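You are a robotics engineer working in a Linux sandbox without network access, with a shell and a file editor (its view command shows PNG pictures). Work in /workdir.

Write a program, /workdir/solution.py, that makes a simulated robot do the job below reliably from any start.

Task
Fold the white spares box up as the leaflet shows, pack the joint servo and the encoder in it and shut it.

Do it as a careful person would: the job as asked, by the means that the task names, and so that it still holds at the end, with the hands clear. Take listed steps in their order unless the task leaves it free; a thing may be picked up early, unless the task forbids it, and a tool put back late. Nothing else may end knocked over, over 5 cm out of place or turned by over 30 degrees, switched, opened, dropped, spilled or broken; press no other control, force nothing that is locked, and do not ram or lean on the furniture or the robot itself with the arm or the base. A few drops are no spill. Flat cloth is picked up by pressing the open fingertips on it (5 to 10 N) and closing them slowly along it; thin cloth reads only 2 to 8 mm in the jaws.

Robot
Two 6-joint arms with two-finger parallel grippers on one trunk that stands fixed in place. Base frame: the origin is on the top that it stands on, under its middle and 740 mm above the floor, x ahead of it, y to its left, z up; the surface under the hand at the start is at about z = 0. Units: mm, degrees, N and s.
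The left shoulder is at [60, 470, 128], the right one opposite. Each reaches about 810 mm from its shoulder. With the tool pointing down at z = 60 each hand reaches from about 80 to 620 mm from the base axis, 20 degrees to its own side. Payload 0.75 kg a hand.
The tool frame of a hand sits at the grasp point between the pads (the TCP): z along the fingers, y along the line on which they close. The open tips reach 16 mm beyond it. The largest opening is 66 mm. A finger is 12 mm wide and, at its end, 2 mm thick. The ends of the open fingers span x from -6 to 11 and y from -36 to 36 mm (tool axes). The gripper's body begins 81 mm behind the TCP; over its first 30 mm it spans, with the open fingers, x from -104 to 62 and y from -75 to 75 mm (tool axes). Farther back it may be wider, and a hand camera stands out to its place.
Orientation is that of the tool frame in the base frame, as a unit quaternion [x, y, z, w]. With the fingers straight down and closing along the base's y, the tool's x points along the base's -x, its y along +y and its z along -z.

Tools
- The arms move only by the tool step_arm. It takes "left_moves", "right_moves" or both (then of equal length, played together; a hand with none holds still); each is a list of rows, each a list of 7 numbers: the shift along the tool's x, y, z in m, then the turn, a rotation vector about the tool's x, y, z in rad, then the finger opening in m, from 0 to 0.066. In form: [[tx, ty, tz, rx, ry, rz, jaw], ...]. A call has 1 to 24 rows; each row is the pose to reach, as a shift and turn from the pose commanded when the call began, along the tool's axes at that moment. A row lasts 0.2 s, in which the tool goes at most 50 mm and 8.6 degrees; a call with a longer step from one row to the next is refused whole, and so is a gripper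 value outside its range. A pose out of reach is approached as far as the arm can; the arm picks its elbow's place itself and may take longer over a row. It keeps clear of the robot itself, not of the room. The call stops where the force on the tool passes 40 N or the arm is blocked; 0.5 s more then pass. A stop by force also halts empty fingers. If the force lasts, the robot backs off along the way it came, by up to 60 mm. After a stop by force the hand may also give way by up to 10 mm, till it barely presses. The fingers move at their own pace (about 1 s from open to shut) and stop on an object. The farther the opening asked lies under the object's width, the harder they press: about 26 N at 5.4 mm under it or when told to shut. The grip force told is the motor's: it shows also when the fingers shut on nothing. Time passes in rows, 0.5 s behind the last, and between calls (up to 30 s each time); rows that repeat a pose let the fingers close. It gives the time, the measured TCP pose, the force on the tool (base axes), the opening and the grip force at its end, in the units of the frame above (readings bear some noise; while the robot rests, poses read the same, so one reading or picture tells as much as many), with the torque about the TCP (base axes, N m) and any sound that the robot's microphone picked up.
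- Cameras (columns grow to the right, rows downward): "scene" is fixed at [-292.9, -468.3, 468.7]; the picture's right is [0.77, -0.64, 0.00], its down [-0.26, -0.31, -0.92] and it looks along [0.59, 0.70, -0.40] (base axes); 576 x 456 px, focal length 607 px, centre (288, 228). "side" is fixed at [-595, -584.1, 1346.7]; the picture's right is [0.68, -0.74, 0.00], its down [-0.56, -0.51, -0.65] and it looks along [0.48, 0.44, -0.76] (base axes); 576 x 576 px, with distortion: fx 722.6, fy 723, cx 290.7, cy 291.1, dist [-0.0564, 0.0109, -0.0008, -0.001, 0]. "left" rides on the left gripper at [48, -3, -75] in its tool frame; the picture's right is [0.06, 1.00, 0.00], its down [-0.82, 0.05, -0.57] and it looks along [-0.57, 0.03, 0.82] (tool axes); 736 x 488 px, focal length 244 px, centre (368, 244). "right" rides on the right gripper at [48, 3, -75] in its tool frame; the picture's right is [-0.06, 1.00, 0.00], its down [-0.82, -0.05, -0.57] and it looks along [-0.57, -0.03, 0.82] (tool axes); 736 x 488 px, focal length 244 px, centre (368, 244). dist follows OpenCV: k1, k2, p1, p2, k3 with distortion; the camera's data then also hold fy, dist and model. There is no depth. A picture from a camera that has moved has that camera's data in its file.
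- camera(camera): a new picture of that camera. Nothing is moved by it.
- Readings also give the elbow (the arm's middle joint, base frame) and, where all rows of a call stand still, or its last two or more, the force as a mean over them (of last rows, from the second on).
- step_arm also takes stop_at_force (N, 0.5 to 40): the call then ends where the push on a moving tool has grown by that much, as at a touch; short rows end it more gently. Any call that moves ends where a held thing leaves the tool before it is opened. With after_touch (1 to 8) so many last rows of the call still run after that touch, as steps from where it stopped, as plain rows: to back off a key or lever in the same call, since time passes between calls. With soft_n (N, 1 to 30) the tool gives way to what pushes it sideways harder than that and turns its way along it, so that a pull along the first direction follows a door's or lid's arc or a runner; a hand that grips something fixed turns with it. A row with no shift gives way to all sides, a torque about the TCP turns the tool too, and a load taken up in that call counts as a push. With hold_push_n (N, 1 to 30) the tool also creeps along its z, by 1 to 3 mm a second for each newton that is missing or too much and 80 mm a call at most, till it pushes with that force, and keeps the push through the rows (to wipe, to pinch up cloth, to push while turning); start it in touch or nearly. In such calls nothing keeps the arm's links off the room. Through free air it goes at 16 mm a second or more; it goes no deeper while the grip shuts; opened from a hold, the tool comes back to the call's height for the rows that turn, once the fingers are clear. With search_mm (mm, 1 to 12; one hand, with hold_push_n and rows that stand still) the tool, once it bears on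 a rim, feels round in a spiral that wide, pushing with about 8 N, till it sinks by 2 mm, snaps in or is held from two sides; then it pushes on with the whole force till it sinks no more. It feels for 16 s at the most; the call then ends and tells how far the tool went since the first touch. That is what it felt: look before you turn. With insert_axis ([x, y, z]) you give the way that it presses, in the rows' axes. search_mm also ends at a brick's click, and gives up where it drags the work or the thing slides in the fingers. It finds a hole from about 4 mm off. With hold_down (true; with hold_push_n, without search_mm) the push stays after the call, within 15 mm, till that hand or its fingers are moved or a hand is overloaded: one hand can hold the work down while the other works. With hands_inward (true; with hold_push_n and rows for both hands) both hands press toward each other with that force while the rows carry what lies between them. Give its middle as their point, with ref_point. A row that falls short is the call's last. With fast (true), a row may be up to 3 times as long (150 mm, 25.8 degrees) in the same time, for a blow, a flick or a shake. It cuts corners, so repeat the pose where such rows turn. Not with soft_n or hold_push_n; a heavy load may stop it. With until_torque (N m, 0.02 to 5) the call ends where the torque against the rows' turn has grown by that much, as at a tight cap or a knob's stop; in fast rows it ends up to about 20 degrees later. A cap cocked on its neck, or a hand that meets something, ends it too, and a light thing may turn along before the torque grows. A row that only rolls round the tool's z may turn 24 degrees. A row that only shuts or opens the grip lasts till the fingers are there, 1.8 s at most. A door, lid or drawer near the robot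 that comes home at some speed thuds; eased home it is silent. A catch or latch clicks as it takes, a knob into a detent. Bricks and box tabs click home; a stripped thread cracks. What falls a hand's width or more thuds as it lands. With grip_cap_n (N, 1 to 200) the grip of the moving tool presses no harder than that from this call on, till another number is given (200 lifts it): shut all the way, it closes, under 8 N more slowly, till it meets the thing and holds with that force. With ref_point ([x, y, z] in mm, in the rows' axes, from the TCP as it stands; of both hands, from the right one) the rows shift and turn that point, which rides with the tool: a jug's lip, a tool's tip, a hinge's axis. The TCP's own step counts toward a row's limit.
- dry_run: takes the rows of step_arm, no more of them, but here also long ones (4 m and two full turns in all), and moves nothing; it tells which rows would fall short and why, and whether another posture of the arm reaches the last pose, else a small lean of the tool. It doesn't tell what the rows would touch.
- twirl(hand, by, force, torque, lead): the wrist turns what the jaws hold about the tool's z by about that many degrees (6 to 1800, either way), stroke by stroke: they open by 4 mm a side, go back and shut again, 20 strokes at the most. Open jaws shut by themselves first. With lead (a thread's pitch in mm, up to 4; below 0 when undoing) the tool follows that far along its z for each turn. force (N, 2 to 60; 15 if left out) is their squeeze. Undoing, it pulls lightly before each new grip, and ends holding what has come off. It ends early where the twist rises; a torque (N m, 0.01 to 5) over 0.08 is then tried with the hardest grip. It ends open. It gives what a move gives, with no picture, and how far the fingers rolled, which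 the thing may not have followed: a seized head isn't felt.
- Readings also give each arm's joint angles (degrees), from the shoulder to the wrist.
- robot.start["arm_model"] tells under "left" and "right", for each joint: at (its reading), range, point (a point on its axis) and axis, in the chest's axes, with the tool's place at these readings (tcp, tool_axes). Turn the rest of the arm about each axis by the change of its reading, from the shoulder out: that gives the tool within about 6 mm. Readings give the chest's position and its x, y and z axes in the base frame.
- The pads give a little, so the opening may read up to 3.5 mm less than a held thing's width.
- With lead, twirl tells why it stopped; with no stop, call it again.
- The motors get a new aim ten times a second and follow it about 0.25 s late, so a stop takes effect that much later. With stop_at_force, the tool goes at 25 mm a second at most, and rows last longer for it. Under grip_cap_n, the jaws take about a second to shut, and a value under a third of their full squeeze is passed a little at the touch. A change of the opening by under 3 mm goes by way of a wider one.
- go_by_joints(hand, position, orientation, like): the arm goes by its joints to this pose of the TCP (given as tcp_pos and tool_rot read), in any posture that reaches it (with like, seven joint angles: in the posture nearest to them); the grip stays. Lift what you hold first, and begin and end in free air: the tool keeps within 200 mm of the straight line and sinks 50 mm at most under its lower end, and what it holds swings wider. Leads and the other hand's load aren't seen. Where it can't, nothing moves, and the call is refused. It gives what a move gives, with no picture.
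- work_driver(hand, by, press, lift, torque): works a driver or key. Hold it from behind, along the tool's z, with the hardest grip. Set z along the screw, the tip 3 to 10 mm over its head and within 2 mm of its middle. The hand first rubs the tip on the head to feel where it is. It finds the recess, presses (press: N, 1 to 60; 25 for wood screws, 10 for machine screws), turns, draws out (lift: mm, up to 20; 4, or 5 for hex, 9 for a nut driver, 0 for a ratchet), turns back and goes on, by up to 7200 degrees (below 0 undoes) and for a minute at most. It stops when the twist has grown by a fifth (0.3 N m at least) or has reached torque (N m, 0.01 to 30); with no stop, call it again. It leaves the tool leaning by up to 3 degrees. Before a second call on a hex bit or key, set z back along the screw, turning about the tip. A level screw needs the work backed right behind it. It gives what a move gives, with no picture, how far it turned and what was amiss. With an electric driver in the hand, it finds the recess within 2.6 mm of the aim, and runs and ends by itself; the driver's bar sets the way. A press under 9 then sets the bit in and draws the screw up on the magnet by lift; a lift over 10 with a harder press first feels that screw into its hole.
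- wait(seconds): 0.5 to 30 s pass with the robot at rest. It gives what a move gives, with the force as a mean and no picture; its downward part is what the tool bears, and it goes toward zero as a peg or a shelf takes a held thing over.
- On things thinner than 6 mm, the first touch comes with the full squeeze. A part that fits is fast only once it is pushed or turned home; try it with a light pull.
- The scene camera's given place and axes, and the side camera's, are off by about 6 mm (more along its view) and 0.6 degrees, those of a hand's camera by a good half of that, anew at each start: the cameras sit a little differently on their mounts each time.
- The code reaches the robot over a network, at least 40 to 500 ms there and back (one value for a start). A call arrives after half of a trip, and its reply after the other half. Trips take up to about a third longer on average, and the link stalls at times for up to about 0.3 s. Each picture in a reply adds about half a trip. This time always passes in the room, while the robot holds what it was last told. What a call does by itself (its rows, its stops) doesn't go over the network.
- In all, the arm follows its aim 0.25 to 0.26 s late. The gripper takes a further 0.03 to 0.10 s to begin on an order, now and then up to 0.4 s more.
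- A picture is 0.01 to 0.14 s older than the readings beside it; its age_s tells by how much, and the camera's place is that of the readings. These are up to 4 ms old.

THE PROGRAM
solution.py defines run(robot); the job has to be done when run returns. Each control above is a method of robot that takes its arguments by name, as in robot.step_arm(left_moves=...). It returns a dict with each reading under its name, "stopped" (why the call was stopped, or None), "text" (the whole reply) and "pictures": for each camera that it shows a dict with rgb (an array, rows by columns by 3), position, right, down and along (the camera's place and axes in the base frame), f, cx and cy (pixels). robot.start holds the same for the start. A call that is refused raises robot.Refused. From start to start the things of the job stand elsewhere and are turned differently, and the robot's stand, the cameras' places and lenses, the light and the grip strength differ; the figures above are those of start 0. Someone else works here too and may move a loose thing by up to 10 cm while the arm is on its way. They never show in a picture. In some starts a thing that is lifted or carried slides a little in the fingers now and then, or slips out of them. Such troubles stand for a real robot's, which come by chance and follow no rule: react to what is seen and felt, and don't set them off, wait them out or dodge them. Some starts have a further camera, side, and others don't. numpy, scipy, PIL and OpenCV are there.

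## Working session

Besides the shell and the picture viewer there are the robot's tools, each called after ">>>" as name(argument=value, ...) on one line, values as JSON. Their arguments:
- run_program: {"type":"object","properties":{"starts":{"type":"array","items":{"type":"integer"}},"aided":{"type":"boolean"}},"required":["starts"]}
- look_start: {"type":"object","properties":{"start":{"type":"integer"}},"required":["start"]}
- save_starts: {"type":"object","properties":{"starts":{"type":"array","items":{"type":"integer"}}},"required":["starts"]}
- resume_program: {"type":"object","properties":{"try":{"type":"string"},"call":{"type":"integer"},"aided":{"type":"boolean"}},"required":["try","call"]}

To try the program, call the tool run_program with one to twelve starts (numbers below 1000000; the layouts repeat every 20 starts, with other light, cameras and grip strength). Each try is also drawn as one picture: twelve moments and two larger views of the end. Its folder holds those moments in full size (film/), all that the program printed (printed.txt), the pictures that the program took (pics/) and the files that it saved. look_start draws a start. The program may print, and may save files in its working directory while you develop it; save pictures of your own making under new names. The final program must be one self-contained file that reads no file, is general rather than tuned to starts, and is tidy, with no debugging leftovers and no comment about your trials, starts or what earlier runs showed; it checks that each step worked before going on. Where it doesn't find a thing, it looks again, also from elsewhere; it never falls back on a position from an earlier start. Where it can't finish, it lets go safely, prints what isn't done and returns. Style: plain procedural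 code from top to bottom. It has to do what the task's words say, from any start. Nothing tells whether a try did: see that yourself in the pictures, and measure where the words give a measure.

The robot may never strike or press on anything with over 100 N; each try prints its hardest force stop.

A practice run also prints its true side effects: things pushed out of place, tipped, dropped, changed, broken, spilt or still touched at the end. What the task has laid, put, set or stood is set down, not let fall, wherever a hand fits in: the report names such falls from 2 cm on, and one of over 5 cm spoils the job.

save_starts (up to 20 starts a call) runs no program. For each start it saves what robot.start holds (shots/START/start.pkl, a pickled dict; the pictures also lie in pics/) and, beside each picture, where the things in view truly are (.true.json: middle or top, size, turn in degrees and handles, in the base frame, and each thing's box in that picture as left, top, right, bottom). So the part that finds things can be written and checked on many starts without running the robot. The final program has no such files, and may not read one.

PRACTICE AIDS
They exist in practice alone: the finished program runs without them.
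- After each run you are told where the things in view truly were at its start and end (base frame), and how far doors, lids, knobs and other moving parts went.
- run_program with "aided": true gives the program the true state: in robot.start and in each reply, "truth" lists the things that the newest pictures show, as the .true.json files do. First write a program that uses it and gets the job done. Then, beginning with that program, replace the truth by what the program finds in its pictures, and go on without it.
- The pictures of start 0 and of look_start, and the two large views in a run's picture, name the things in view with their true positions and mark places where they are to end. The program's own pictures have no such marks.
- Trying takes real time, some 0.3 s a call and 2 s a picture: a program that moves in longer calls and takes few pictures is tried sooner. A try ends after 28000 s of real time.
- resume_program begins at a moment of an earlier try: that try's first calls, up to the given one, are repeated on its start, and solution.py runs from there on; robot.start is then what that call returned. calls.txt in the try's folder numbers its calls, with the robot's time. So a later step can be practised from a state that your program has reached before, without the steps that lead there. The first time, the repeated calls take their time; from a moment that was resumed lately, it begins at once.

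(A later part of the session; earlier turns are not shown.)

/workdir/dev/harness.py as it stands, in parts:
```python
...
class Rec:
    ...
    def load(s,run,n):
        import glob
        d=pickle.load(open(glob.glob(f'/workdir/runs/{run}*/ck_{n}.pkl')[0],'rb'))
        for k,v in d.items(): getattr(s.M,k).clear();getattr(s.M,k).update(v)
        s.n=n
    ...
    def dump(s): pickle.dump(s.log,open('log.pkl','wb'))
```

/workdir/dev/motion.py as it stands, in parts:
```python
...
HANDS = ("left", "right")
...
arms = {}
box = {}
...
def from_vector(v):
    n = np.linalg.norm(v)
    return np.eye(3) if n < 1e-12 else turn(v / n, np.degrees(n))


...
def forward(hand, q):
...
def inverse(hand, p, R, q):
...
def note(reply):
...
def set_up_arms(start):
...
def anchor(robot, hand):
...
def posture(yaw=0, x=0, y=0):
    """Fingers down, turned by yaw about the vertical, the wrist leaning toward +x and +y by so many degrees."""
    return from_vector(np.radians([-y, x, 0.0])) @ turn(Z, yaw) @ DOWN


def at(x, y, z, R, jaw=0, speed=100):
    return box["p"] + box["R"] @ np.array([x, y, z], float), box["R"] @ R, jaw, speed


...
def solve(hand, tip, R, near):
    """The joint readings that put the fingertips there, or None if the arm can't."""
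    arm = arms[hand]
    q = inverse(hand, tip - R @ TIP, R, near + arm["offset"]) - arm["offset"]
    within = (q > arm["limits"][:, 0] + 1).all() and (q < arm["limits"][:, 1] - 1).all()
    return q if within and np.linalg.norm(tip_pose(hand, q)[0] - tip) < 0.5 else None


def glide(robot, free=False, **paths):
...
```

>>> resume_program(try="006_start11", call=34, aided=true)

```text
start 11: the program ran to its end; ended at 124 s after 26 calls; force stops 0; side effects: spares box is still touched; picture: runs/007_start11/film.png
truly, at the start (base frame, mm): white spares box middle [225.0, 24.0, 2.0], turned 18.0 degrees; joint servo middle [158.0, -214.0, 10.0], turned -31.0 degrees; white spares box inside top [225.0, 25.0, 3.0], turned 18.0 degrees; encoder middle [461.0, -129.0, 10.0], turned -26.0 degrees; white spares box right side middle [322.0, 55.0, 2.0], turned to -0.0 degrees (shut 90.0, open 0.0); white spares box right front ear middle [354.0, -48.0, 2.0], turned to -0.0 degrees (shut 90.0, open 0.0); white spares box right back ear middle [289.0, 155.0, 2.0], turned to 0.0 degrees (shut 90.0, open 0.0); white spares box front wall middle [258.0, -77.0, 2.0], turned to -0.0 degrees (shut 90.0, open 0.0); white spares box wall top middle [266.0, -104.0, 2.0], turned to -0.0 degrees (shut 90.0, open 0.0); white spares box back wall middle [193.0, 125.0, 2.0], turned to -0.0 degrees (shut 90.0, open 0.0); white spares box inner wall middle [275.0, -130.0, 2.0], turned to 0.0 degrees (shut 90.0, open 0.0); leaflet middle [607.0, 26.0, 133.0], turned -90.0 degrees; red patch lead middle [317.0, -291.0, 3.0]; white spares box left side middle [129.0, -7.0, 2.0], turned to -0.0 degrees (shut 90.0, open 0.0); white spares box right lid wing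 middle [248.0, 252.0, 2.0], turned to 0.0 degrees (shut 90.0, open 0.0); white spares box left front ear middle [162.0, -109.0, 2.0], turned to -0.0 degrees (shut 90.0, open 0.0)
truly, at the end (base frame, mm): white spares box middle [209.0, 49.0, 2.0], turned 7.0 degrees; joint servo middle [158.0, -214.0, 10.0], turned -31.0 degrees; white spares box inside top [209.0, 51.0, 3.0], turned 7.0 degrees; encoder middle [461.0, -129.0, 10.0], turned -26.0 degrees; white spares box front wall middle [222.0, -57.0, 2.0], turned to 0.1 degrees (shut 90.0, open 0.0); white spares box wall top middle [225.0, -84.0, 2.0], turned to 0.4 degrees (shut 90.0, open 0.0); white spares box right side middle [310.0, 61.0, 2.0], turned to 0.1 degrees (shut 90.0, open 0.0); white spares box inner wall middle [229.0, -112.0, 2.0], turned to 0.0 degrees (shut 90.0, open 0.0); white spares box left front ear middle [122.0, -70.0, 2.0], turned to 0.1 degrees (shut 90.0, open 0.0); white spares box left side middle [109.0, 37.0, 2.0], turned to 0.1 degrees (shut 90.0, open 0.0); white spares box right back ear middle [297.0, 166.0, 2.0], turned to 0.2 degrees (shut 90.0, open 0.0); white spares box right front ear middle [323.0, -46.0, 2.0], turned to 0.1 degrees (shut 90.0, open 0.0); white spares box back wall middle [196.0, 154.0, 2.0], turned to 0.0 degrees (shut 90.0, open 0.0); white spares box left back ear middle [96.0, 142.0, 2.0], turned to 0.1 degrees (shut 90.0, open 0.0); white spares box right lid wing middle [274.0, 269.0, 2.0], turned to 0.4 degrees (shut 90.0, open 0.0); white spares box lid middle [184.0, 255.0, 2.0], turned to -0.0 degrees (shut 90.0, open 0.0)
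truly, parts that move: white spares box right side turns from 90 (shut) to 0 (open) degrees: -0 at the start, -0 to 0.2 on the way, 0.1 at the end; white spares box right front ear turns from 90 (shut) to 0 (open) degrees: -0 at the start, -0 to 0.1 on the way, 0.1 at the end; white spares box right back ear turns from 90 (shut) to 0 (open) degrees: 0 at the start, 0 to 0.2 on the way, 0.2 at the end; white spares box front wall turns from 90 (shut) to 0 (open) degrees: -0 at the start, -0 to 0.1 on the way, 0.1 at the end; white spares box wall top turns from 90 (shut) to 0 (open) degrees: -0 at the start, -0 to 0.4 on the way, 0.4 at the end; white spares box back wall turns from 90 (shut) to 0 (open) degrees: -0 at the start, -0.1 to 0.1 on the way, 0 at the end; white spares box inner wall turns from 90 (shut) to 0 (open) degrees: 0 at the start, 0 to 0 on the way, 0 at the end; white spares box left side turns from 90 (shut) to 0 (open) degrees: -0 at the start, -0 to 0.1 on the way, 0.1 at the end
[37] pressed l[  0.5 168.1   2.9] err[ 0.5 -1.9  5.9] F[-0.  9. 13.] w0.0 r[   0.6 -108.4    4.2] err[0.6 1.6 7.2] F[-4. -3.  5.] w0.3 | box[222, 36, 2],15,t0
[38] dragged l[  0.  164.8   2.7] err[ 0.  -5.2  5.7] F[-5. -4.  6.] w0.0 r[   5.2 -107.5    3.5] err[5.2 2.5 6.5] F[4. 0. 3.] w0.3 | box[213, 42, 2],5,t0
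[39] dragged l[  0.9 170.2   3.1] err[ 0.9 -5.1  6.1] F[-1. -6.  6.] w0.0 r[  -0.4 -109.     3.5] err[4.8 3.6 6.5] F[3. 3. 3.] w0.3 | box[211, 43, 2],5,t0
1 0.3539493219891199 [216.6  44.2   1.3] 4.3836183792110965
[44] placed | box[211, 43, 2],5,t0
== checkpoint placed: call 44, t 83.9, real 32
[46] near l[139.5  31.3   7.1] err[-0.5  1.3 -4.9] F[ 3. -3. -0.] w0.0 r[-10.  -50.6  11.5] err[ 0.  -0.6 -0.5] F[0. 1. 1.] w0.0 | box[211, 43, 2],5,t0
[47] down l[138.9  30.8   2.2] err[0.9 0.8 5.2] F[0. 2. 9.] w0.0 r[ -7.3 -45.9   4.2] err[ 2.7  4.1 11.2] F[-2. -9.  8.] w0.0 | box[213, 47, 2],5,t0
== checkpoint held: call 47, t 95.4, real 46
[48] in l[139.   30.9   2.3] err[9.  0.9 4.3] F[ 5. -0.  6.] w0.0 r[ -7.2 -45.9   4.2] err[ 2.8  4.1 11.2] F[-2. -8.  8.] w0.0 | box[213, 47, 2],5,t0
[49] in l[136.1  31.5   2.2] err[11.1  1.5  4.2] F[7. 1. 6.] w0.0 r[ -7.2 -45.9   4.2] err[ 2.8  4.1 11.2] F[-2. -7.  8.] w0.0 | box[213, 47, 2],5,t0
[50] in l[131.   31.9   2.1] err[11.   1.9  4.1] F[11. -2.  5.] w0.0 r[ -7.2 -45.8   4.2] err[ 2.8  4.2 11.2] F[-3. -6.  8.] w0.0 | box[213, 47, 2],5,t0
[51] arc5 l[125.2  31.6   2.2] err[ 5.4  1.6 -1.6] F[ 3.  0. -0.] w0.0 | box[211, 48, 2],6,t0
[52] arc10 l[123.4  32.6   2.7] err[ 4.1  2.6 -4.7] F[ 6. -4. -1.] w0.0 | box[210, 48, 2],7,t0
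[53] arc20 l[117.3  31.5   7.2] err[-0.1  1.5 -7.5] F[ 6. -7. -2.] w0.0 | box[209, 49, 2],7,t0
[54] arc40 l[107.8  31.3  19.9] err[-1.4  1.3 -7.1] F[-2.  1. -2.] w0.0 | box[209, 49, 2],7,t0
[55] arc60 l[97.7 29.1 28.3] err[-0.3 -0.9 -8.1] F[ 6. -6. -1.] w0.0 | box[209, 49, 2],7,t0
[56] arc80 l[83.8 30.7 34.8] err[-0.5  0.7 -6.5] F[ 5. -5. -2.] w0.0 | box[209, 49, 2],7,t0
[57] arc95 l[73.1 30.7 35.9] err[-0.2  0.7 -6. ] F[ 4. -5. -1.] w0.0 | box[209, 49, 2],7,t0
[58] pic | box[209, 49, 2],7,t0
== checkpoint up: call 58, t 110.1, real 77
[59] released l[130.   32.   68.1] err[-0.   2.  -1.9] F[-8.  9. -2.] w0.0 | box[209, 49, 2],7,t0
[60] waited | box[209, 49, 2],7,t0
```

```bash
cd /workdir; cat > tmp/t3.py <<'E'
import sys,pickle,time;sys.path.insert(0,'dev')
from vision import *
np.set_printoptions(precision=2,suppress=True,linewidth=200)
D=pickle.load(open('runs/003_start13/log.pkl','rb'));s=D['start'];set_up_arms(s)
for H in HANDS:
    E=[];T=[]
    for e in D['log']:
        if e['kind']=='move' and e['h']==H:
            r=e['r'];note(r);q=arms[H]['q'];qc=inverse(H,e['p'],e['R'],q);p,R,ax,pt=forward(H,q)
            F=np.array(r[H+'_wrist_force']);Tq=np.array(r[H+'_ft_torque'])
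            T.append(((np.cross(p-pt,F)/1000+Tq)*ax).sum(1));E.append(q-qc)
    E=np.array(E)[:-8];T=np.array(T)[:-8]
    for j in range(6):
        k,c=np.polyfit(E[:,j],T[:,j],1);print(H,j,'Nm/deg',round(k,3),'Nm/rad',round(k*57.3),'c',round(c,2),'corr',round(np.corrcoef(E[:,j],T[:,j])[0,1],2),'sdT',T[:,j].std().round(2))
E
python3 tmp/t3.py
```

```text
left 0 Nm/deg 0.122 Nm/rad 7 c -0.05 corr 0.06 sdT 0.32
left 1 Nm/deg -0.225 Nm/rad -13 c 0.44 corr -0.16 sdT 0.92
left 2 Nm/deg 5.442 Nm/rad 312 c -1.05 corr 0.85 sdT 2.74
left 3 Nm/deg -0.04 Nm/rad -2 c -0.03 corr -0.05 sdT 0.15
left 4 Nm/deg -1.035 Nm/rad -59 c -0.23 corr -0.22 sdT 1.48
left 5 Nm/deg 0.036 Nm/rad 2 c -0.01 corr 0.4 sdT 0.03
right 0 Nm/deg 0.016 Nm/rad 1 c 0.04 corr 0.1 sdT 0.51
right 1 Nm/deg -0.013 Nm/rad -1 c 0.01 corr -0.19 sdT 0.92
right 2 Nm/deg -0.002 Nm/rad 0 c -0.24 corr -0.03 sdT 2.4
right 3 Nm/deg 0.002 Nm/rad 0 c 0.03 corr 0.07 sdT 0.19
right 4 Nm/deg 0.015 Nm/rad 1 c -0.02 corr 0.12 sdT 1.64
right 5 Nm/deg 0.0 Nm/rad 0 c -0.0 corr 0.03 sdT 0.03
```

```bash
cd /workdir; cat > tmp/t3.py <<'E'
import sys,pickle,time;sys.path.insert(0,'dev')
from vision import *
np.set_printoptions(precision=2,suppress=True,linewidth=200)
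D=pickle.load(open('runs/003_start13/log.pkl','rb'));s=D['start'];set_up_arms(s)
for H in HANDS:
    E=[];T=[];T2=[];TT=[]
    for e in D['log']:
        if e['kind']=='move' and e['h']==H:
            r=e['r'];note(r);q=arms[H]['q'];qc=inverse(H,e['p'],e['R'],q);p,R,ax,pt=forward(H,q);w=p-200*R[:,2]
            F=np.array(r[H+'_wrist_force']);Tq=np.array(r[H+'_ft_torque'])
            if abs(q-qc).max()>2: continue
            T.append(((np.cross(p-pt,F)/1000)*ax).sum(1));T2.append(((np.cross(w-pt,F)/1000)*ax).sum(1));TT.append(ax@Tq);E.append(q-qc)
    E=np.array(E)[:-8]
    for nm,A in (('tcp',T),('wrist',T2),('torque',TT)):
      A=np.array(A)[:-8]
      print(H,nm,len(E),[(round(np.polyfit(E[:,j],A[:,j],1)[0]*57.3),round(float(np.corrcoef(E[:,j],A[:,j])[0,1]),2)) for j in range(6)])
E
python3 tmp/t3.py
```

```text
left tcp 70 [(10, 0.08), (-20, -0.21), (337, 0.86), (-6, -0.13), (-95, -0.31), (0, -0.24)]
left wrist 70 [(30, 0.33), (93, 0.93), (168, 0.91), (0, 0.11), (0, 0.32), (0, 0.19)]
left torque 70 [(-3, -0.21), (7, 0.34), (-25, -0.78), (4, 0.34), (35, 0.78), (2, 0.4)]Traceback (most recent call last):
  File "/workdir/tmp/t3.py", line 16, in <module>
    print(H,nm,len(E),[(round(np.polyfit(E[:,j],A[:,j],1)[0]*57.3),round(float(np.corrcoef(E[:,j],A[:,j])[0,1]),2)) for j in range(6)])
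                              ~~~~~~~~~~^^^^^^^^^^^^^^^^^
    raise TypeError("expected non-empty vector for x")
TypeError: expected non-empty vector for x
```

```bash
cd /workdir; cat > tmp/t3.py <<'E'
import sys,pickle,time;sys.path.insert(0,'dev')
from vision import *
np.set_printoptions(precision=2,suppress=True,linewidth=200)
arms.update(pickle.load(open('runs/006_start11/ck_34.pkl','rb'))['arms'])
L=pickle.load(open('runs/007_start11/log.pkl','rb'))
data={h:[] for h in HANDS}
for n,name,k,r in L:
    if name!='step_arm': continue
    note(r)
    for h in HANDS:
        if h+'_moves' in k:
            row=np.array(k[h+'_moves'][-1]);p0,R0=arms[h]['sent'];arms[h]['sent']=p0+R0@row[:3]*1000,R0@from_vector(row[3:6])
            q=arms[h]['q'];qc=inverse(h,*arms[h]['sent'],q);p,R,ax,pt=forward(h,q)
            F=np.array(r[h+'_wrist_force']);T=np.array(r[h+'_ft_torque'])
            tau=((np.cross(p-pt,F)/1000+T)*ax).sum(1)
            if h=='left' or n<48: print(n,h[0],q-qc,tau,F,T)
E
python3 tmp/t3.py
```

```text
35 l [-0.14  0.69 -0.06 -0.12  0.33  0.28] [-0.39 -0.32 -0.91 -0.02 -0.31  0.04] [ 2.  -0.9  1.3] [ 0.09  0.14 -0.01]
35 r [ 0.42  0.89  0.16 -0.44  0.06  0.73] [ 0.53  0.86  2.04 -0.08  0.81  0.03] [-3.5 -3.8 -1.8] [ 0.19 -0.14 -0.11]
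36 l [-0.11  0.81  0.2   0.37  0.2  -0.56] [-0.06  0.71  0.81 -0.13  0.23 -0.06] [ 0.2  0.6 -2.2] [ 0.05  0.01 -0.06]
36 r [ 0.18  0.94  0.22 -0.29  0.23  0.27] [ 0.46  1.03  2.77 -0.28  1.11  0.01] [-4.3 -5.8 -1.1] [ 0.15 -0.2  -0.11]
37 l [-0.07 -0.45  0.3   0.52  0.08 -0.61] [-0.23 -2.55  0.44 -0.13  0.77 -0.06] [-2.8  8.7 13.3] [ 0.17  0.18 -0.13]
37 r [ 0.07  0.1  -0.07 -0.31  0.67  0.63] [ 0.38 -1.7   0.59  0.12  0.87  0.05] [-3.3 -4.5  5.3] [ 0.06  0.02 -0.05]
38 l [ 0.41  0.09 -0.23  0.7   0.35  0.07] [ 1.6  -1.95 -1.61  0.73  0.59  0.05] [-4.7 -3.8  6.3] [-0.18 -0.13  0.13]
38 r [-0.28  0.23 -0.01 -0.62 -0.36  0.65] [-1.53 -1.47 -1.6  -0.09 -0.79  0.05] [3.8 0.3 2.8] [ 0.08  0.01 -0.05]
39 l [ 0.59 -0.03 -0.35 -0.4   0.23  1.  ] [ 0.95 -2.12 -2.97  0.75 -0.2   0.03] [-1.  -5.6  5.6] [-0.12 -0.16  0.11]
39 r [-0.35  0.38 -0.21  0.09 -0.13  0.03] [-0.85 -1.67 -2.34  0.1  -1.    0.06] [3.  2.8 2.8] [ 0.07  0.03 -0.05]
40 l [ 0.15 -0.51  0.36 -0.25  0.18  0.26] [-0.92 -3.35  2.07 -0.47  1.64  0.03] [-5.7 16.4 18.9] [ 0.04  0.22 -0.07]
40 r [-0.09 -0.09  0.4   0.25  0.37 -0.26] [ 0.21 -3.   -0.13  0.13  0.62  0.04] [-2.5 -5.6  8.9] [-0.01  0.09  0.  ]
41 l [ 0.37  0.74  0.28 -0.15 -0.4   0.31] [ 0.13  0.1  -0.41  0.09 -0.19 -0.01] [ 0.6 -1.8 -0.5] [ 0.06  0.02 -0.02]
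41 r [ 0.07  1.05  0.48 -0.09 -0.03  0.32] [ 0.13 -0.08 -1.9   0.11 -0.83 -0.03] [2. 6. 0.] [-0.29  0.1   0.07]
42 r [ 0.21  0.66  0.56 -0.06 -0.36  0.1 ] [ 0.02  0.08 -0.66 -0.07 -0.55 -0.01] [1.9 1.5 0.3] [ 0.   -0.09  0.01]
43 l [ 0.04  0.49  0.6  -0.    0.23 -0.18] [ 0.08  1.09  2.8  -0.16  1.12  0.  ] [-2.8  5.5 -4.6] [-0.17 -0.12  0.03]
45 l [ 0.03  1.58 -0.38 -0.11  0.17 -0.08] [-0.46 -0.74 -1.15  0.13 -0.44  0.03] [ 3.1 -2.1  1.7] [ 0.13  0.14 -0.07]
45 r [ 0.09  0.62  0.6  -0.4   0.03  0.18] [ 0.43 -0.33 -0.29  0.01  0.08 -0.05] [-0.7  0.6  1.2] [-0.27  0.01  0.02]
46 l [ 0.02  1.25  0.41 -0.13 -0.23 -0.01] [-0.42 -0.17 -1.21  0.2  -0.85  0.04] [ 3.6 -3.1 -0.5] [0.01 0.11 0.01]
46 r [-0.09  0.81  0.42  0.65  0.14 -0.82] [ 0.05 -0.32 -0.32 -0.    0.06 -0.02] [0.2 0.6 1.1] [-0.25  0.12  0.06]
47 l [-0.19  0.55 -0.06  0.07  0.8   0.12] [-0.7  -4.24 -1.78  0.37  0.72  0.02] [0.2 2.1 9.4] [ 0.06 -0.01  0.  ]
47 r [-0.08 -0.27 -0.    0.15  0.11  0.07] [-0.61 -3.1   0.42  0.01  0.29  0.06] [-1.5 -8.7  7.8] [ 0.34 -0.04 -0.04]
48 l [-0.8   0.6  -0.21 -0.08 -0.26 -0.11] [-1.84 -3.05 -2.53  0.05 -0.59 -0.02] [ 5.  -0.1  5.5] [-0.03 -0.05  0.01]
49 l [-1.    0.44  0.03 -0.12 -0.7   0.07] [-2.97 -3.21 -2.75 -0.32 -0.82  0.  ] [6.7 1.4 5.6] [-0.06 -0.14  0.07]
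50 l [-1.08  0.68 -0.31 -0.1  -0.17 -0.14] [-3.63 -3.37 -4.09 -0.35 -1.63 -0.01] [11.2 -1.6  5.2] [ 0.11  0.   -0.07]
51 l [-0.4   1.22 -0.13 -0.48 -0.15  0.37] [-1.22 -0.18 -0.58 -0.38 -0.5   0.  ] [ 2.8  0.5 -0.2] [ 0.   -0.11  0.03]
52 l [-0.35  1.55 -0.03 -0.51 -0.09  0.18] [-1.09 -0.37 -1.96  0.02 -1.34 -0.  ] [ 6.  -3.9 -0.7] [ 0.05  0.05 -0.04]
53 l [ 0.05  1.88  0.07 -0.35 -0.02  0.13] [-0.77  0.18 -2.22  0.14 -1.79 -0.01] [ 6.8 -6.2 -2.3] [ 0.07  0.05 -0.06]
54 l [ 0.15  1.74  0.29 -0.26 -0.05  0.28] [ 0.27  0.99  0.92 -0.22  0.05  0.03] [-1.7  1.  -2.2] [-0.05 -0.19  0.1 ]
55 l [ 0.21  2.24 -0.37 -0.23  0.08  0.23] [-0.69 -0.12 -2.26  0.17 -1.7  -0.02] [ 6.  -6.  -1.3] [ 0.04 -0.05 -0.03]
56 l [ 0.15  1.69  0.25 -0.3  -0.19  0.01] [-0.67  0.35 -1.67  0.06 -1.33 -0.  ] [ 5.3 -5.1 -1.7] [ 0.13  0.1  -0.09]
57 l [ 0.16  1.7   0.1  -0.4  -0.06 -0.07] [-0.47  0.   -1.67  0.16 -1.14 -0.  ] [ 4.4 -4.8 -0.8] [ 0.12  0.08 -0.08]
59 l [-0.06  0.92  0.61 -0.2  -0.04  0.08] [ 0.81  1.22  3.46 -0.53  2.09 -0.02] [-8.9  8.4 -1.9] [-0.13 -0.13  0.07]
```

```bash
cd /workdir; cat > dev/t_track.py <<'E'
import motion as M, pickle
from motion import *
from harness import Rec
def run(robot):
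    set_up_arms(robot.start)
    box.update(p=np.array([205.,45,0]),R=np.eye(3))
    for h in HANDS: anchor(robot,h)
    rng=np.random.default_rng(1);out=[]
    park={'left':at(50,280,200,posture(),0,200),'right':at(50,-370,200,posture(),0,200)}
    glide(robot,**{h:[park[h]] for h in HANDS})
    for h,s in (('left',1),('right',-1)):
        for k in range(9):
            p=np.array([rng.uniform(-60,120),rng.uniform(-120,120),rng.uniform(90,130)]);R=posture(rng.uniform(-90,90),rng.uniform(-25,15),s*rng.uniform(-5,40))
            for j in range(4):
                pp=p if j==0 else p+rng.normal(0,15,3)
                q0=arms[h]['aim']
                try: glide(robot,**{h:[at(*pp,R,0,200 if j==0 else 50)]})
                except Trouble as e: break
                a=arms[h];out.append((h,a['aim'],q0,a['trend'],a['q']-a['aim']+a['sag'],a['stiction']))
        glide(robot,**{h:[park[h]]})
    pickle.dump((arms,out),open('track.pkl','wb'))
E
cat > solution.py <<'E'
import sys; sys.path.insert(0,'/workdir/dev')
from t_track import run
E
```

```text
(no output)
```

>>> run_program(starts=[11,14,8], aided=true)

```text
start 11: the program ran to its end; ended at 156 s after 73 calls; force stops 0; side effects: none; picture: runs/008_start11/film.png
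truly, at the start (base frame, mm): white spares box middle [225.0, 24.0, 2.0], turned 18.0 degrees; joint servo middle [158.0, -214.0, 10.0], turned -31.0 degrees; white spares box inside top [225.0, 25.0, 3.0], turned 18.0 degrees; encoder middle [461.0, -129.0, 10.0], turned -26.0 degrees; white spares box right side middle [322.0, 55.0, 2.0], turned to -0.0 degrees (shut 90.0, open 0.0); white spares box right front ear middle [354.0, -48.0, 2.0], turned to -0.0 degrees (shut 90.0, open 0.0); white spares box right back ear middle [289.0, 155.0, 2.0], turned to 0.0 degrees (shut 90.0, open 0.0); white spares box front wall middle [258.0, -77.0, 2.0], turned to -0.0 degrees (shut 90.0, open 0.0); white spares box wall top middle [266.0, -104.0, 2.0], turned to -0.0 degrees (shut 90.0, open 0.0); white spares box back wall middle [193.0, 125.0, 2.0], turned to -0.0 degrees (shut 90.0, open 0.0); white spares box inner wall middle [275.0, -130.0, 2.0], turned to 0.0 degrees (shut 90.0, open 0.0); leaflet middle [607.0, 26.0, 133.0], turned -90.0 degrees; red patch lead middle [317.0, -291.0, 3.0]; white spares box left side middle [129.0, -7.0, 2.0], turned to -0.0 degrees (shut 90.0, open 0.0); white spares box right lid wing middle [248.0, 252.0, 2.0], turned to 0.0 degrees (shut 90.0, open 0.0); white spares box left front ear middle [162.0, -109.0, 2.0], turned to -0.0 degrees (shut 90.0, open 0.0)
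truly, at the end (base frame, mm): white spares box middle [225.0, 24.0, 2.0], turned 18.0 degrees; joint servo middle [158.0, -214.0, 10.0], turned -31.0 degrees; white spares box inside top [225.0, 25.0, 3.0], turned 18.0 degrees; encoder middle [461.0, -129.0, 10.0], turned -26.0 degrees; red banana plug middle [297.0, -393.0, 6.0], turned -100.0 degrees; red patch lead middle [317.0, -291.0, 3.0]; white spares box right lid wing middle [248.0, 252.0, 2.0], turned to 0.0 degrees (shut 90.0, open 0.0); red banana plug middle [337.0, -393.0, 6.0], turned -100.0 degrees; white spares box lid flap middle [133.0, 313.0, 2.0], turned to 0.0 degrees (shut 90.0, open 0.0); yellow banana plug middle [382.0, -393.0, 6.0], turned -70.0 degrees; white spares box lid middle [162.0, 221.0, 2.0], turned to 0.0 degrees (shut 90.0, open 0.0); yellow patch lead middle [402.0, -291.0, 3.0]; white spares box right back ear middle [289.0, 155.0, 2.0], turned to 0.0 degrees (shut 90.0, open 0.0); yellow banana plug middle [422.0, -393.0, 6.0], turned -93.0 degrees; white spares box inner wall middle [275.0, -130.0, 2.0], turned to 0.0 degrees (shut 90.0, open 0.0); white spares box back wall middle [193.0, 125.0, 2.0], turned to -0.0 degrees (shut 90.0, open 0.0)
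truly, parts that move: white spares box right side turns from 90 (shut) to 0 (open) degrees: -0 at the start, -0 to -0 on the way, -0 at the end; white spares box right front ear turns from 90 (shut) to 0 (open) degrees: -0 at the start, -0 to -0 on the way, -0 at the end; white spares box right back ear turns from 90 (shut) to 0 (open) degrees: 0 at the start, 0 to 0 on the way, 0 at the end; white spares box front wall turns from 90 (shut) to 0 (open) degrees: -0 at the start, -0 to -0 on the way, -0 at the end; white spares box wall top turns from 90 (shut) to 0 (open) degrees: -0 at the start, -0 to -0 on the way, -0 at the end; white spares box back wall turns from 90 (shut) to 0 (open) degrees: -0 at the start, -0 to -0 on the way, -0 at the end; white spares box inner wall turns from 90 (shut) to 0 (open) degrees: 0 at the start, 0 to 0 on the way, 0 at the end; white spares box left side turns from 90 (shut) to 0 (open) degrees: -0 at the start, -0 to -0 on the way, -0 at the end

start 14: the program ran to its end; ended at 176 s after 73 calls; force stops 0; side effects: none; picture: runs/008_start14/film.png
truly, at the start (base frame, mm): white spares box middle [201.0, -20.0, 2.0], turned 35.0 degrees; joint servo middle [212.0, -210.0, 10.0], turned 42.0 degrees; white spares box inside top [200.0, -19.0, 3.0], turned 35.0 degrees; encoder middle [411.0, -173.0, 10.0], turned 141.0 degrees; white spares box right side middle [284.0, 39.0, 2.0], turned to -0.0 degrees (shut 90.0, open 0.0); white spares box right front ear middle [346.0, -49.0, 2.0], turned to -0.0 degrees (shut 90.0, open 0.0); white spares box right back ear middle [222.0, 125.0, 2.0], turned to 0.0 degrees (shut 90.0, open 0.0); white spares box front wall middle [263.0, -107.0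, 2.0], turned to -0.0 degrees (shut 90.0, open 0.0); white spares box wall top middle [279.0, -129.0, 2.0], turned to -0.0 degrees (shut 90.0, open 0.0); white spares box inner wall middle [295.0, -152.0, 2.0], turned to 0.0 degrees (shut 90.0, open 0.0); leaflet middle [624.0, 97.0, 133.0], turned -89.0 degrees; white spares box back wall middle [140.0, 67.0, 2.0], turned to -0.0 degrees (shut 90.0, open 0.0); red patch lead middle [317.0, -341.0, 3.0]; yellow patch lead middle [402.0, -341.0, 3.0]; white spares box right lid wing middle [153.0, 204.0, 2.0], turned to 0.0 degrees (shut 90.0, open 0.0); white spares box left side middle [119.0, -79.0, 2.0], turned to -0.0 degrees (shut 90.0, open 0.0)
truly, at the end (base frame, mm): white spares box middle [201.0, -20.0, 2.0], turned 35.0 degrees; joint servo middle [212.0, -210.0, 10.0], turned 42.0 degrees; white spares box inside top [200.0, -19.0, 3.0], turned 35.0 degrees; encoder middle [411.0, -173.0, 10.0], turned 141.0 degrees; red patch lead middle [317.0, -341.0, 3.0]; red banana plug middle [297.0, -443.0, 6.0], turned -100.0 degrees; red banana plug middle [337.0, -443.0, 6.0], turned -100.0 degrees; yellow patch lead middle [402.0, -341.0, 3.0]; yellow banana plug middle [382.0, -443.0, 6.0], turned -70.0 degrees; white spares box right lid wing middle [153.0, 204.0, 2.0], turned to 0.0 degrees (shut 90.0, open 0.0); white spares box left front ear middle [181.0, -166.0, 2.0], turned to -0.0 degrees (shut 90.0, open 0.0); white spares box inner wall middle [295.0, -152.0, 2.0], turned to 0.0 degrees (shut 90.0, open 0.0); yellow banana plug middle [422.0, -443.0, 6.0], turned -93.0 degrees; white spares box wall top middle [279.0, -129.0, 2.0], turned to -0.0 degrees (shut 90.0, open 0.0); white spares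 box right back ear middle [222.0, 125.0, 2.0], turned to 0.0 degrees (shut 90.0, open 0.0); white spares box front wall middle [263.0, -107.0, 2.0], turned to -0.0 degrees (shut 90.0, open 0.0)
truly, parts that move: white spares box right side turns from 90 (shut) to 0 (open) degrees: -0 at the start, -0 to -0 on the way, -0 at the end; white spares box right front ear turns from 90 (shut) to 0 (open) degrees: -0 at the start, -0 to -0 on the way, -0 at the end; white spares box right back ear turns from 90 (shut) to 0 (open) degrees: 0 at the start, 0 to 0 on the way, 0 at the end; white spares box front wall turns from 90 (shut) to 0 (open) degrees: -0 at the start, -0 to -0 on the way, -0 at the end; white spares box wall top turns from 90 (shut) to 0 (open) degrees: -0 at the start, -0 to -0 on the way, -0 at the end; white spares box inner wall turns from 90 (shut) to 0 (open) degrees: 0 at the start, 0 to 0 on the way, 0 at the end; white spares box back wall turns from 90 (shut) to 0 (open) degrees: -0 at the start, -0 to -0 on the way, -0 at the end; white spares box right lid wing turns from 90 (shut) to 0 (open) degrees: 0 at the start, 0 to 0 on the way, 0 at the end

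start 8: the program ran to its end; ended at 156 s after 73 calls; force stops 0; side effects: none; picture: runs/008_start8/film.png
truly, at the start (base frame, mm): white spares box middle [222.0, 110.0, 2.0], turned -7.0 degrees; joint servo middle [114.0, -203.0, 10.0], turned 72.0 degrees; white spares box inside top [222.0, 112.0, 3.0], turned -7.0 degrees; encoder middle [347.0, -229.0, 10.0], turned 128.0 degrees; white spares box right side middle [322.0, 99.0, 2.0], turned to -0.0 degrees (shut 90.0, open 0.0); white spares box right front ear middle [309.0, -8.0, 2.0], turned to -0.0 degrees (shut 90.0, open 0.0); white spares box right back ear middle [334.0, 204.0, 2.0], turned to 0.0 degrees (shut 90.0, open 0.0); white spares box front wall middle [209.0, 5.0, 2.0], turned to -0.0 degrees (shut 90.0, open 0.0); leaflet middle [580.0, 80.0, 133.0], turned -89.0 degrees; white spares box wall top middle [206.0, -23.0, 2.0], turned to -0.0 degrees (shut 90.0, open 0.0); white spares box inner wall middle [203.0, -50.0, 2.0], turned to 0.0 degrees (shut 90.0, open 0.0); white spares box back wall middle [234.0, 216.0, 2.0], turned to -0.0 degrees (shut 90.0, open 0.0); white spares box left side middle [121.0, 122.0, 2.0], turned to -0.0 degrees (shut 90.0, open 0.0); red patch lead middle [267.0, -341.0, 3.0]; yellow patch lead middle [352.0, -341.0, 3.0]; white spares box right lid wing middle [337.0, 309.0, 2.0], turned to 0.0 degrees (shut 90.0, open 0.0)
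truly, at the end (base frame, mm): white spares box middle [222.0, 110.0, 2.0], turned -7.0 degrees; joint servo middle [114.0, -203.0, 10.0], turned 72.0 degrees; white spares box inside top [222.0, 112.0, 3.0], turned -7.0 degrees; encoder middle [347.0, -229.0, 10.0], turned 128.0 degrees; red patch lead middle [267.0, -341.0, 3.0]; white spares box lid middle [246.0, 316.0, 2.0], turned to 0.0 degrees (shut 90.0, open 0.0); white spares box right lid wing middle [337.0, 309.0, 2.0], turned to 0.0 degrees (shut 90.0, open 0.0); yellow patch lead middle [352.0, -341.0, 3.0]; white spares box lid flap middle [257.0, 412.0, 2.0], turned to 0.0 degrees (shut 90.0, open 0.0); red banana plug middle [247.0, -443.0, 6.0], turned -100.0 degrees; red banana plug middle [287.0, -443.0, 6.0], turned -100.0 degrees; white spares box left lid wing middle [156.0, 330.0, 2.0], turned to 0.0 degrees (shut 90.0, open 0.0); white spares box back wall middle [234.0, 216.0, 2.0], turned to -0.0 degrees (shut 90.0, open 0.0); yellow banana plug middle [332.0, -443.0, 6.0], turned -70.0 degrees; white spares box right back ear middle [334.0, 204.0, 2.0], turned to 0.0 degrees (shut 90.0, open 0.0); yellow banana plug middle [372.0, -443.0, 6.0], turned -93.0 degrees
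truly, parts that move: white spares box right side turns from 90 (shut) to 0 (open) degrees: -0 at the start, -0 to -0 on the way, -0 at the end; white spares box right front ear turns from 90 (shut) to 0 (open) degrees: -0 at the start, -0 to -0 on the way, -0 at the end; white spares box right back ear turns from 90 (shut) to 0 (open) degrees: 0 at the start, 0 to 0 on the way, 0 at the end; white spares box front wall turns from 90 (shut) to 0 (open) degrees: -0 at the start, -0 to -0 on the way, -0 at the end; white spares box wall top turns from 90 (shut) to 0 (open) degrees: -0 at the start, -0 to -0 on the way, -0 at the end; white spares box inner wall turns from 90 (shut) to 0 (open) degrees: 0 at the start, 0 to 0 on the way, 0 at the end; white spares box back wall turns from 90 (shut) to 0 (open) degrees: -0 at the start, -0 to -0 on the way, -0 at the end; white spares box left side turns from 90 (shut) to 0 (open) degrees: -0 at the start, -0 to -0 on the way, -0 at the end
```

```bash
cd /workdir; cat > tmp/t4.py <<'E'
import sys,pickle,glob;sys.path.insert(0,'dev')
from motion import *
np.set_printoptions(precision=2,suppress=True,linewidth=200)
def load(h,q):
    p,R,ax,pt=forward(h,q);w=p-200*R[:,2]
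    ms=[(1,.8,(pt[1]+pt[2])/2),(2,.7,(pt[2]+w)/2),(5,.9,p-110*R[:,2]-10*R[:,0])]
    return np.array([sum(m*np.cross(c-pt[j],[0,0,-9.81e-3])@ax[j] for k,m,c in ms if k>=j) for j in range(6)])
for f in sorted(glob.glob('runs/*/track.pkl')):
    A,out=pickle.load(open(f,'rb'));arms.update(A)
    for H in HANDS:
        o=[x for x in out if x[0]==H];G=np.array([load(H,x[1]) for x in o]);T=np.array([x[3] for x in o]);E=np.array([x[4] for x in o]);st=o[0][5]
        print(f[5:16],H,len(o),'g',G.mean(0),G.std(0))
        for j in range(6):
            m=abs(T[:,j])>.9;g=G[m,j]-G[:,j].mean();B=np.c_[np.ones(m.sum()),g,-T[m,j],-T[m,j]*g];y=E[m,j]-st[j]*T[m,j]
            c=np.linalg.solve(B.T@B+1e-3*np.eye(4),B.T@y);print('   ',j,c,(y-B@c).std().round(2),end='' if j%3<2 else '\n')
E
python3 tmp/t4.py
```

```text
008_start11 left 36 g [0.   5.94 3.6  0.09 0.11 0.  ] [0.   1.3  0.16 0.13 0.15 0.01]
    0 [0.01 0.   0.17 0.  ] 0.1    1 [1.12 0.19 1.04 0.11] 0.17    2 [ 0.3  -0.2   0.59 -0.04] 0.2
    3 [ 0.06  1.12  0.08 -0.14] 0.14    4 [ 0.13  0.34  0.21 -0.23] 0.16    5 [-0.    0.41  0.1   0.5 ] 0.21
008_start11 right 32 g [0.   8.04 3.94 0.08 0.31 0.02] [0.   0.84 0.16 0.18 0.15 0.02]
    0 [0.   0.   0.17 0.  ] 0.09    1 [1.51 0.14 1.35 0.16] 0.14    2 [0.43 0.38 0.48 0.5 ] 0.33
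    3 [-0.01  0.34  0.16  0.05] 0.2    4 [0.1  0.22 0.26 0.4 ] 0.25    5 [ 0.03 -1.16  0.21  0.67] 0.25
008_start14 left 36 g [0.   5.94 3.6  0.09 0.11 0.  ] [0.   1.3  0.16 0.13 0.15 0.01]
    0 [-0.01  0.    0.18  0.  ] 0.07    1 [1.1  0.17 1.09 0.1 ] 0.13    2 [ 0.37 -0.05  0.5  -0.36] 0.17
    3 [-0.01  0.65  0.1   0.26] 0.13    4 [ 0.1  -0.    0.2   0.05] 0.17    5 [0.   2.09 0.14 1.76] 0.16
008_start14 right 32 g [0.   8.04 3.94 0.08 0.31 0.02] [0.   0.84 0.16 0.18 0.15 0.02]
    0 [-0.02  0.    0.16  0.  ] 0.08    1 [1.57 0.23 1.22 0.06] 0.19    2 [ 0.23  0.02  0.46 -0.  ] 0.42
    3 [ 0.07  0.71  0.22 -0.31] 0.17    4 [0.17 0.24 0.22 0.06] 0.29    5 [-0.06  1.78  0.15  1.88] 0.23
008_start8/ left 36 g [0.   5.94 3.6  0.09 0.11 0.  ] [0.   1.3  0.16 0.13 0.15 0.01]
    0 [-0.   0.   0.2  0. ] 0.1    1 [1.1  0.13 1.14 0.11] 0.14    2 [0.45 0.5  0.57 0.03] 0.18
    3 [0.03 0.67 0.14 0.07] 0.13    4 [0.05 0.32 0.21 0.03] 0.16    5 [ 0.01 -1.59  0.18  2.47] 0.17
008_start8/ right 32 g [0.   8.04 3.94 0.08 0.31 0.02] [0.   0.84 0.16 0.18 0.15 0.02]
    0 [0.01 0.   0.16 0.  ] 0.08    1 [1.48 0.05 1.29 0.1 ] 0.17    2 [ 0.5   0.94  0.42 -0.39] 0.35
    3 [ 0.02  0.45  0.11 -0.12] 0.17    4 [ 0.05 -0.08  0.14 -0.06] 0.24    5 [ 0.04  0.22  0.11 -2.01] 0.2
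```

```bash
cd /workdir; ls; ls dev tmp; wc -l dev/*.py
```

```text
dev
pics
runs
shots
solution.py
start0
tmp
dev:
__pycache__
harness.py
motion.py
t_track.py
task.py
vision.py

tmp:
cal.py
cal2.py
fing.py
kin.py
m1.png
m2.png
mont.py
mos.png
mos.py
mos2.py
poses.pkl
poses2.pkl
segs.pkl
t1.py
t2.py
t3.py
t4.py
truths.py
   41 dev/harness.py
  168 dev/motion.py
   21 dev/t_track.py
   65 dev/task.py
  248 dev/vision.py
  543 total
```

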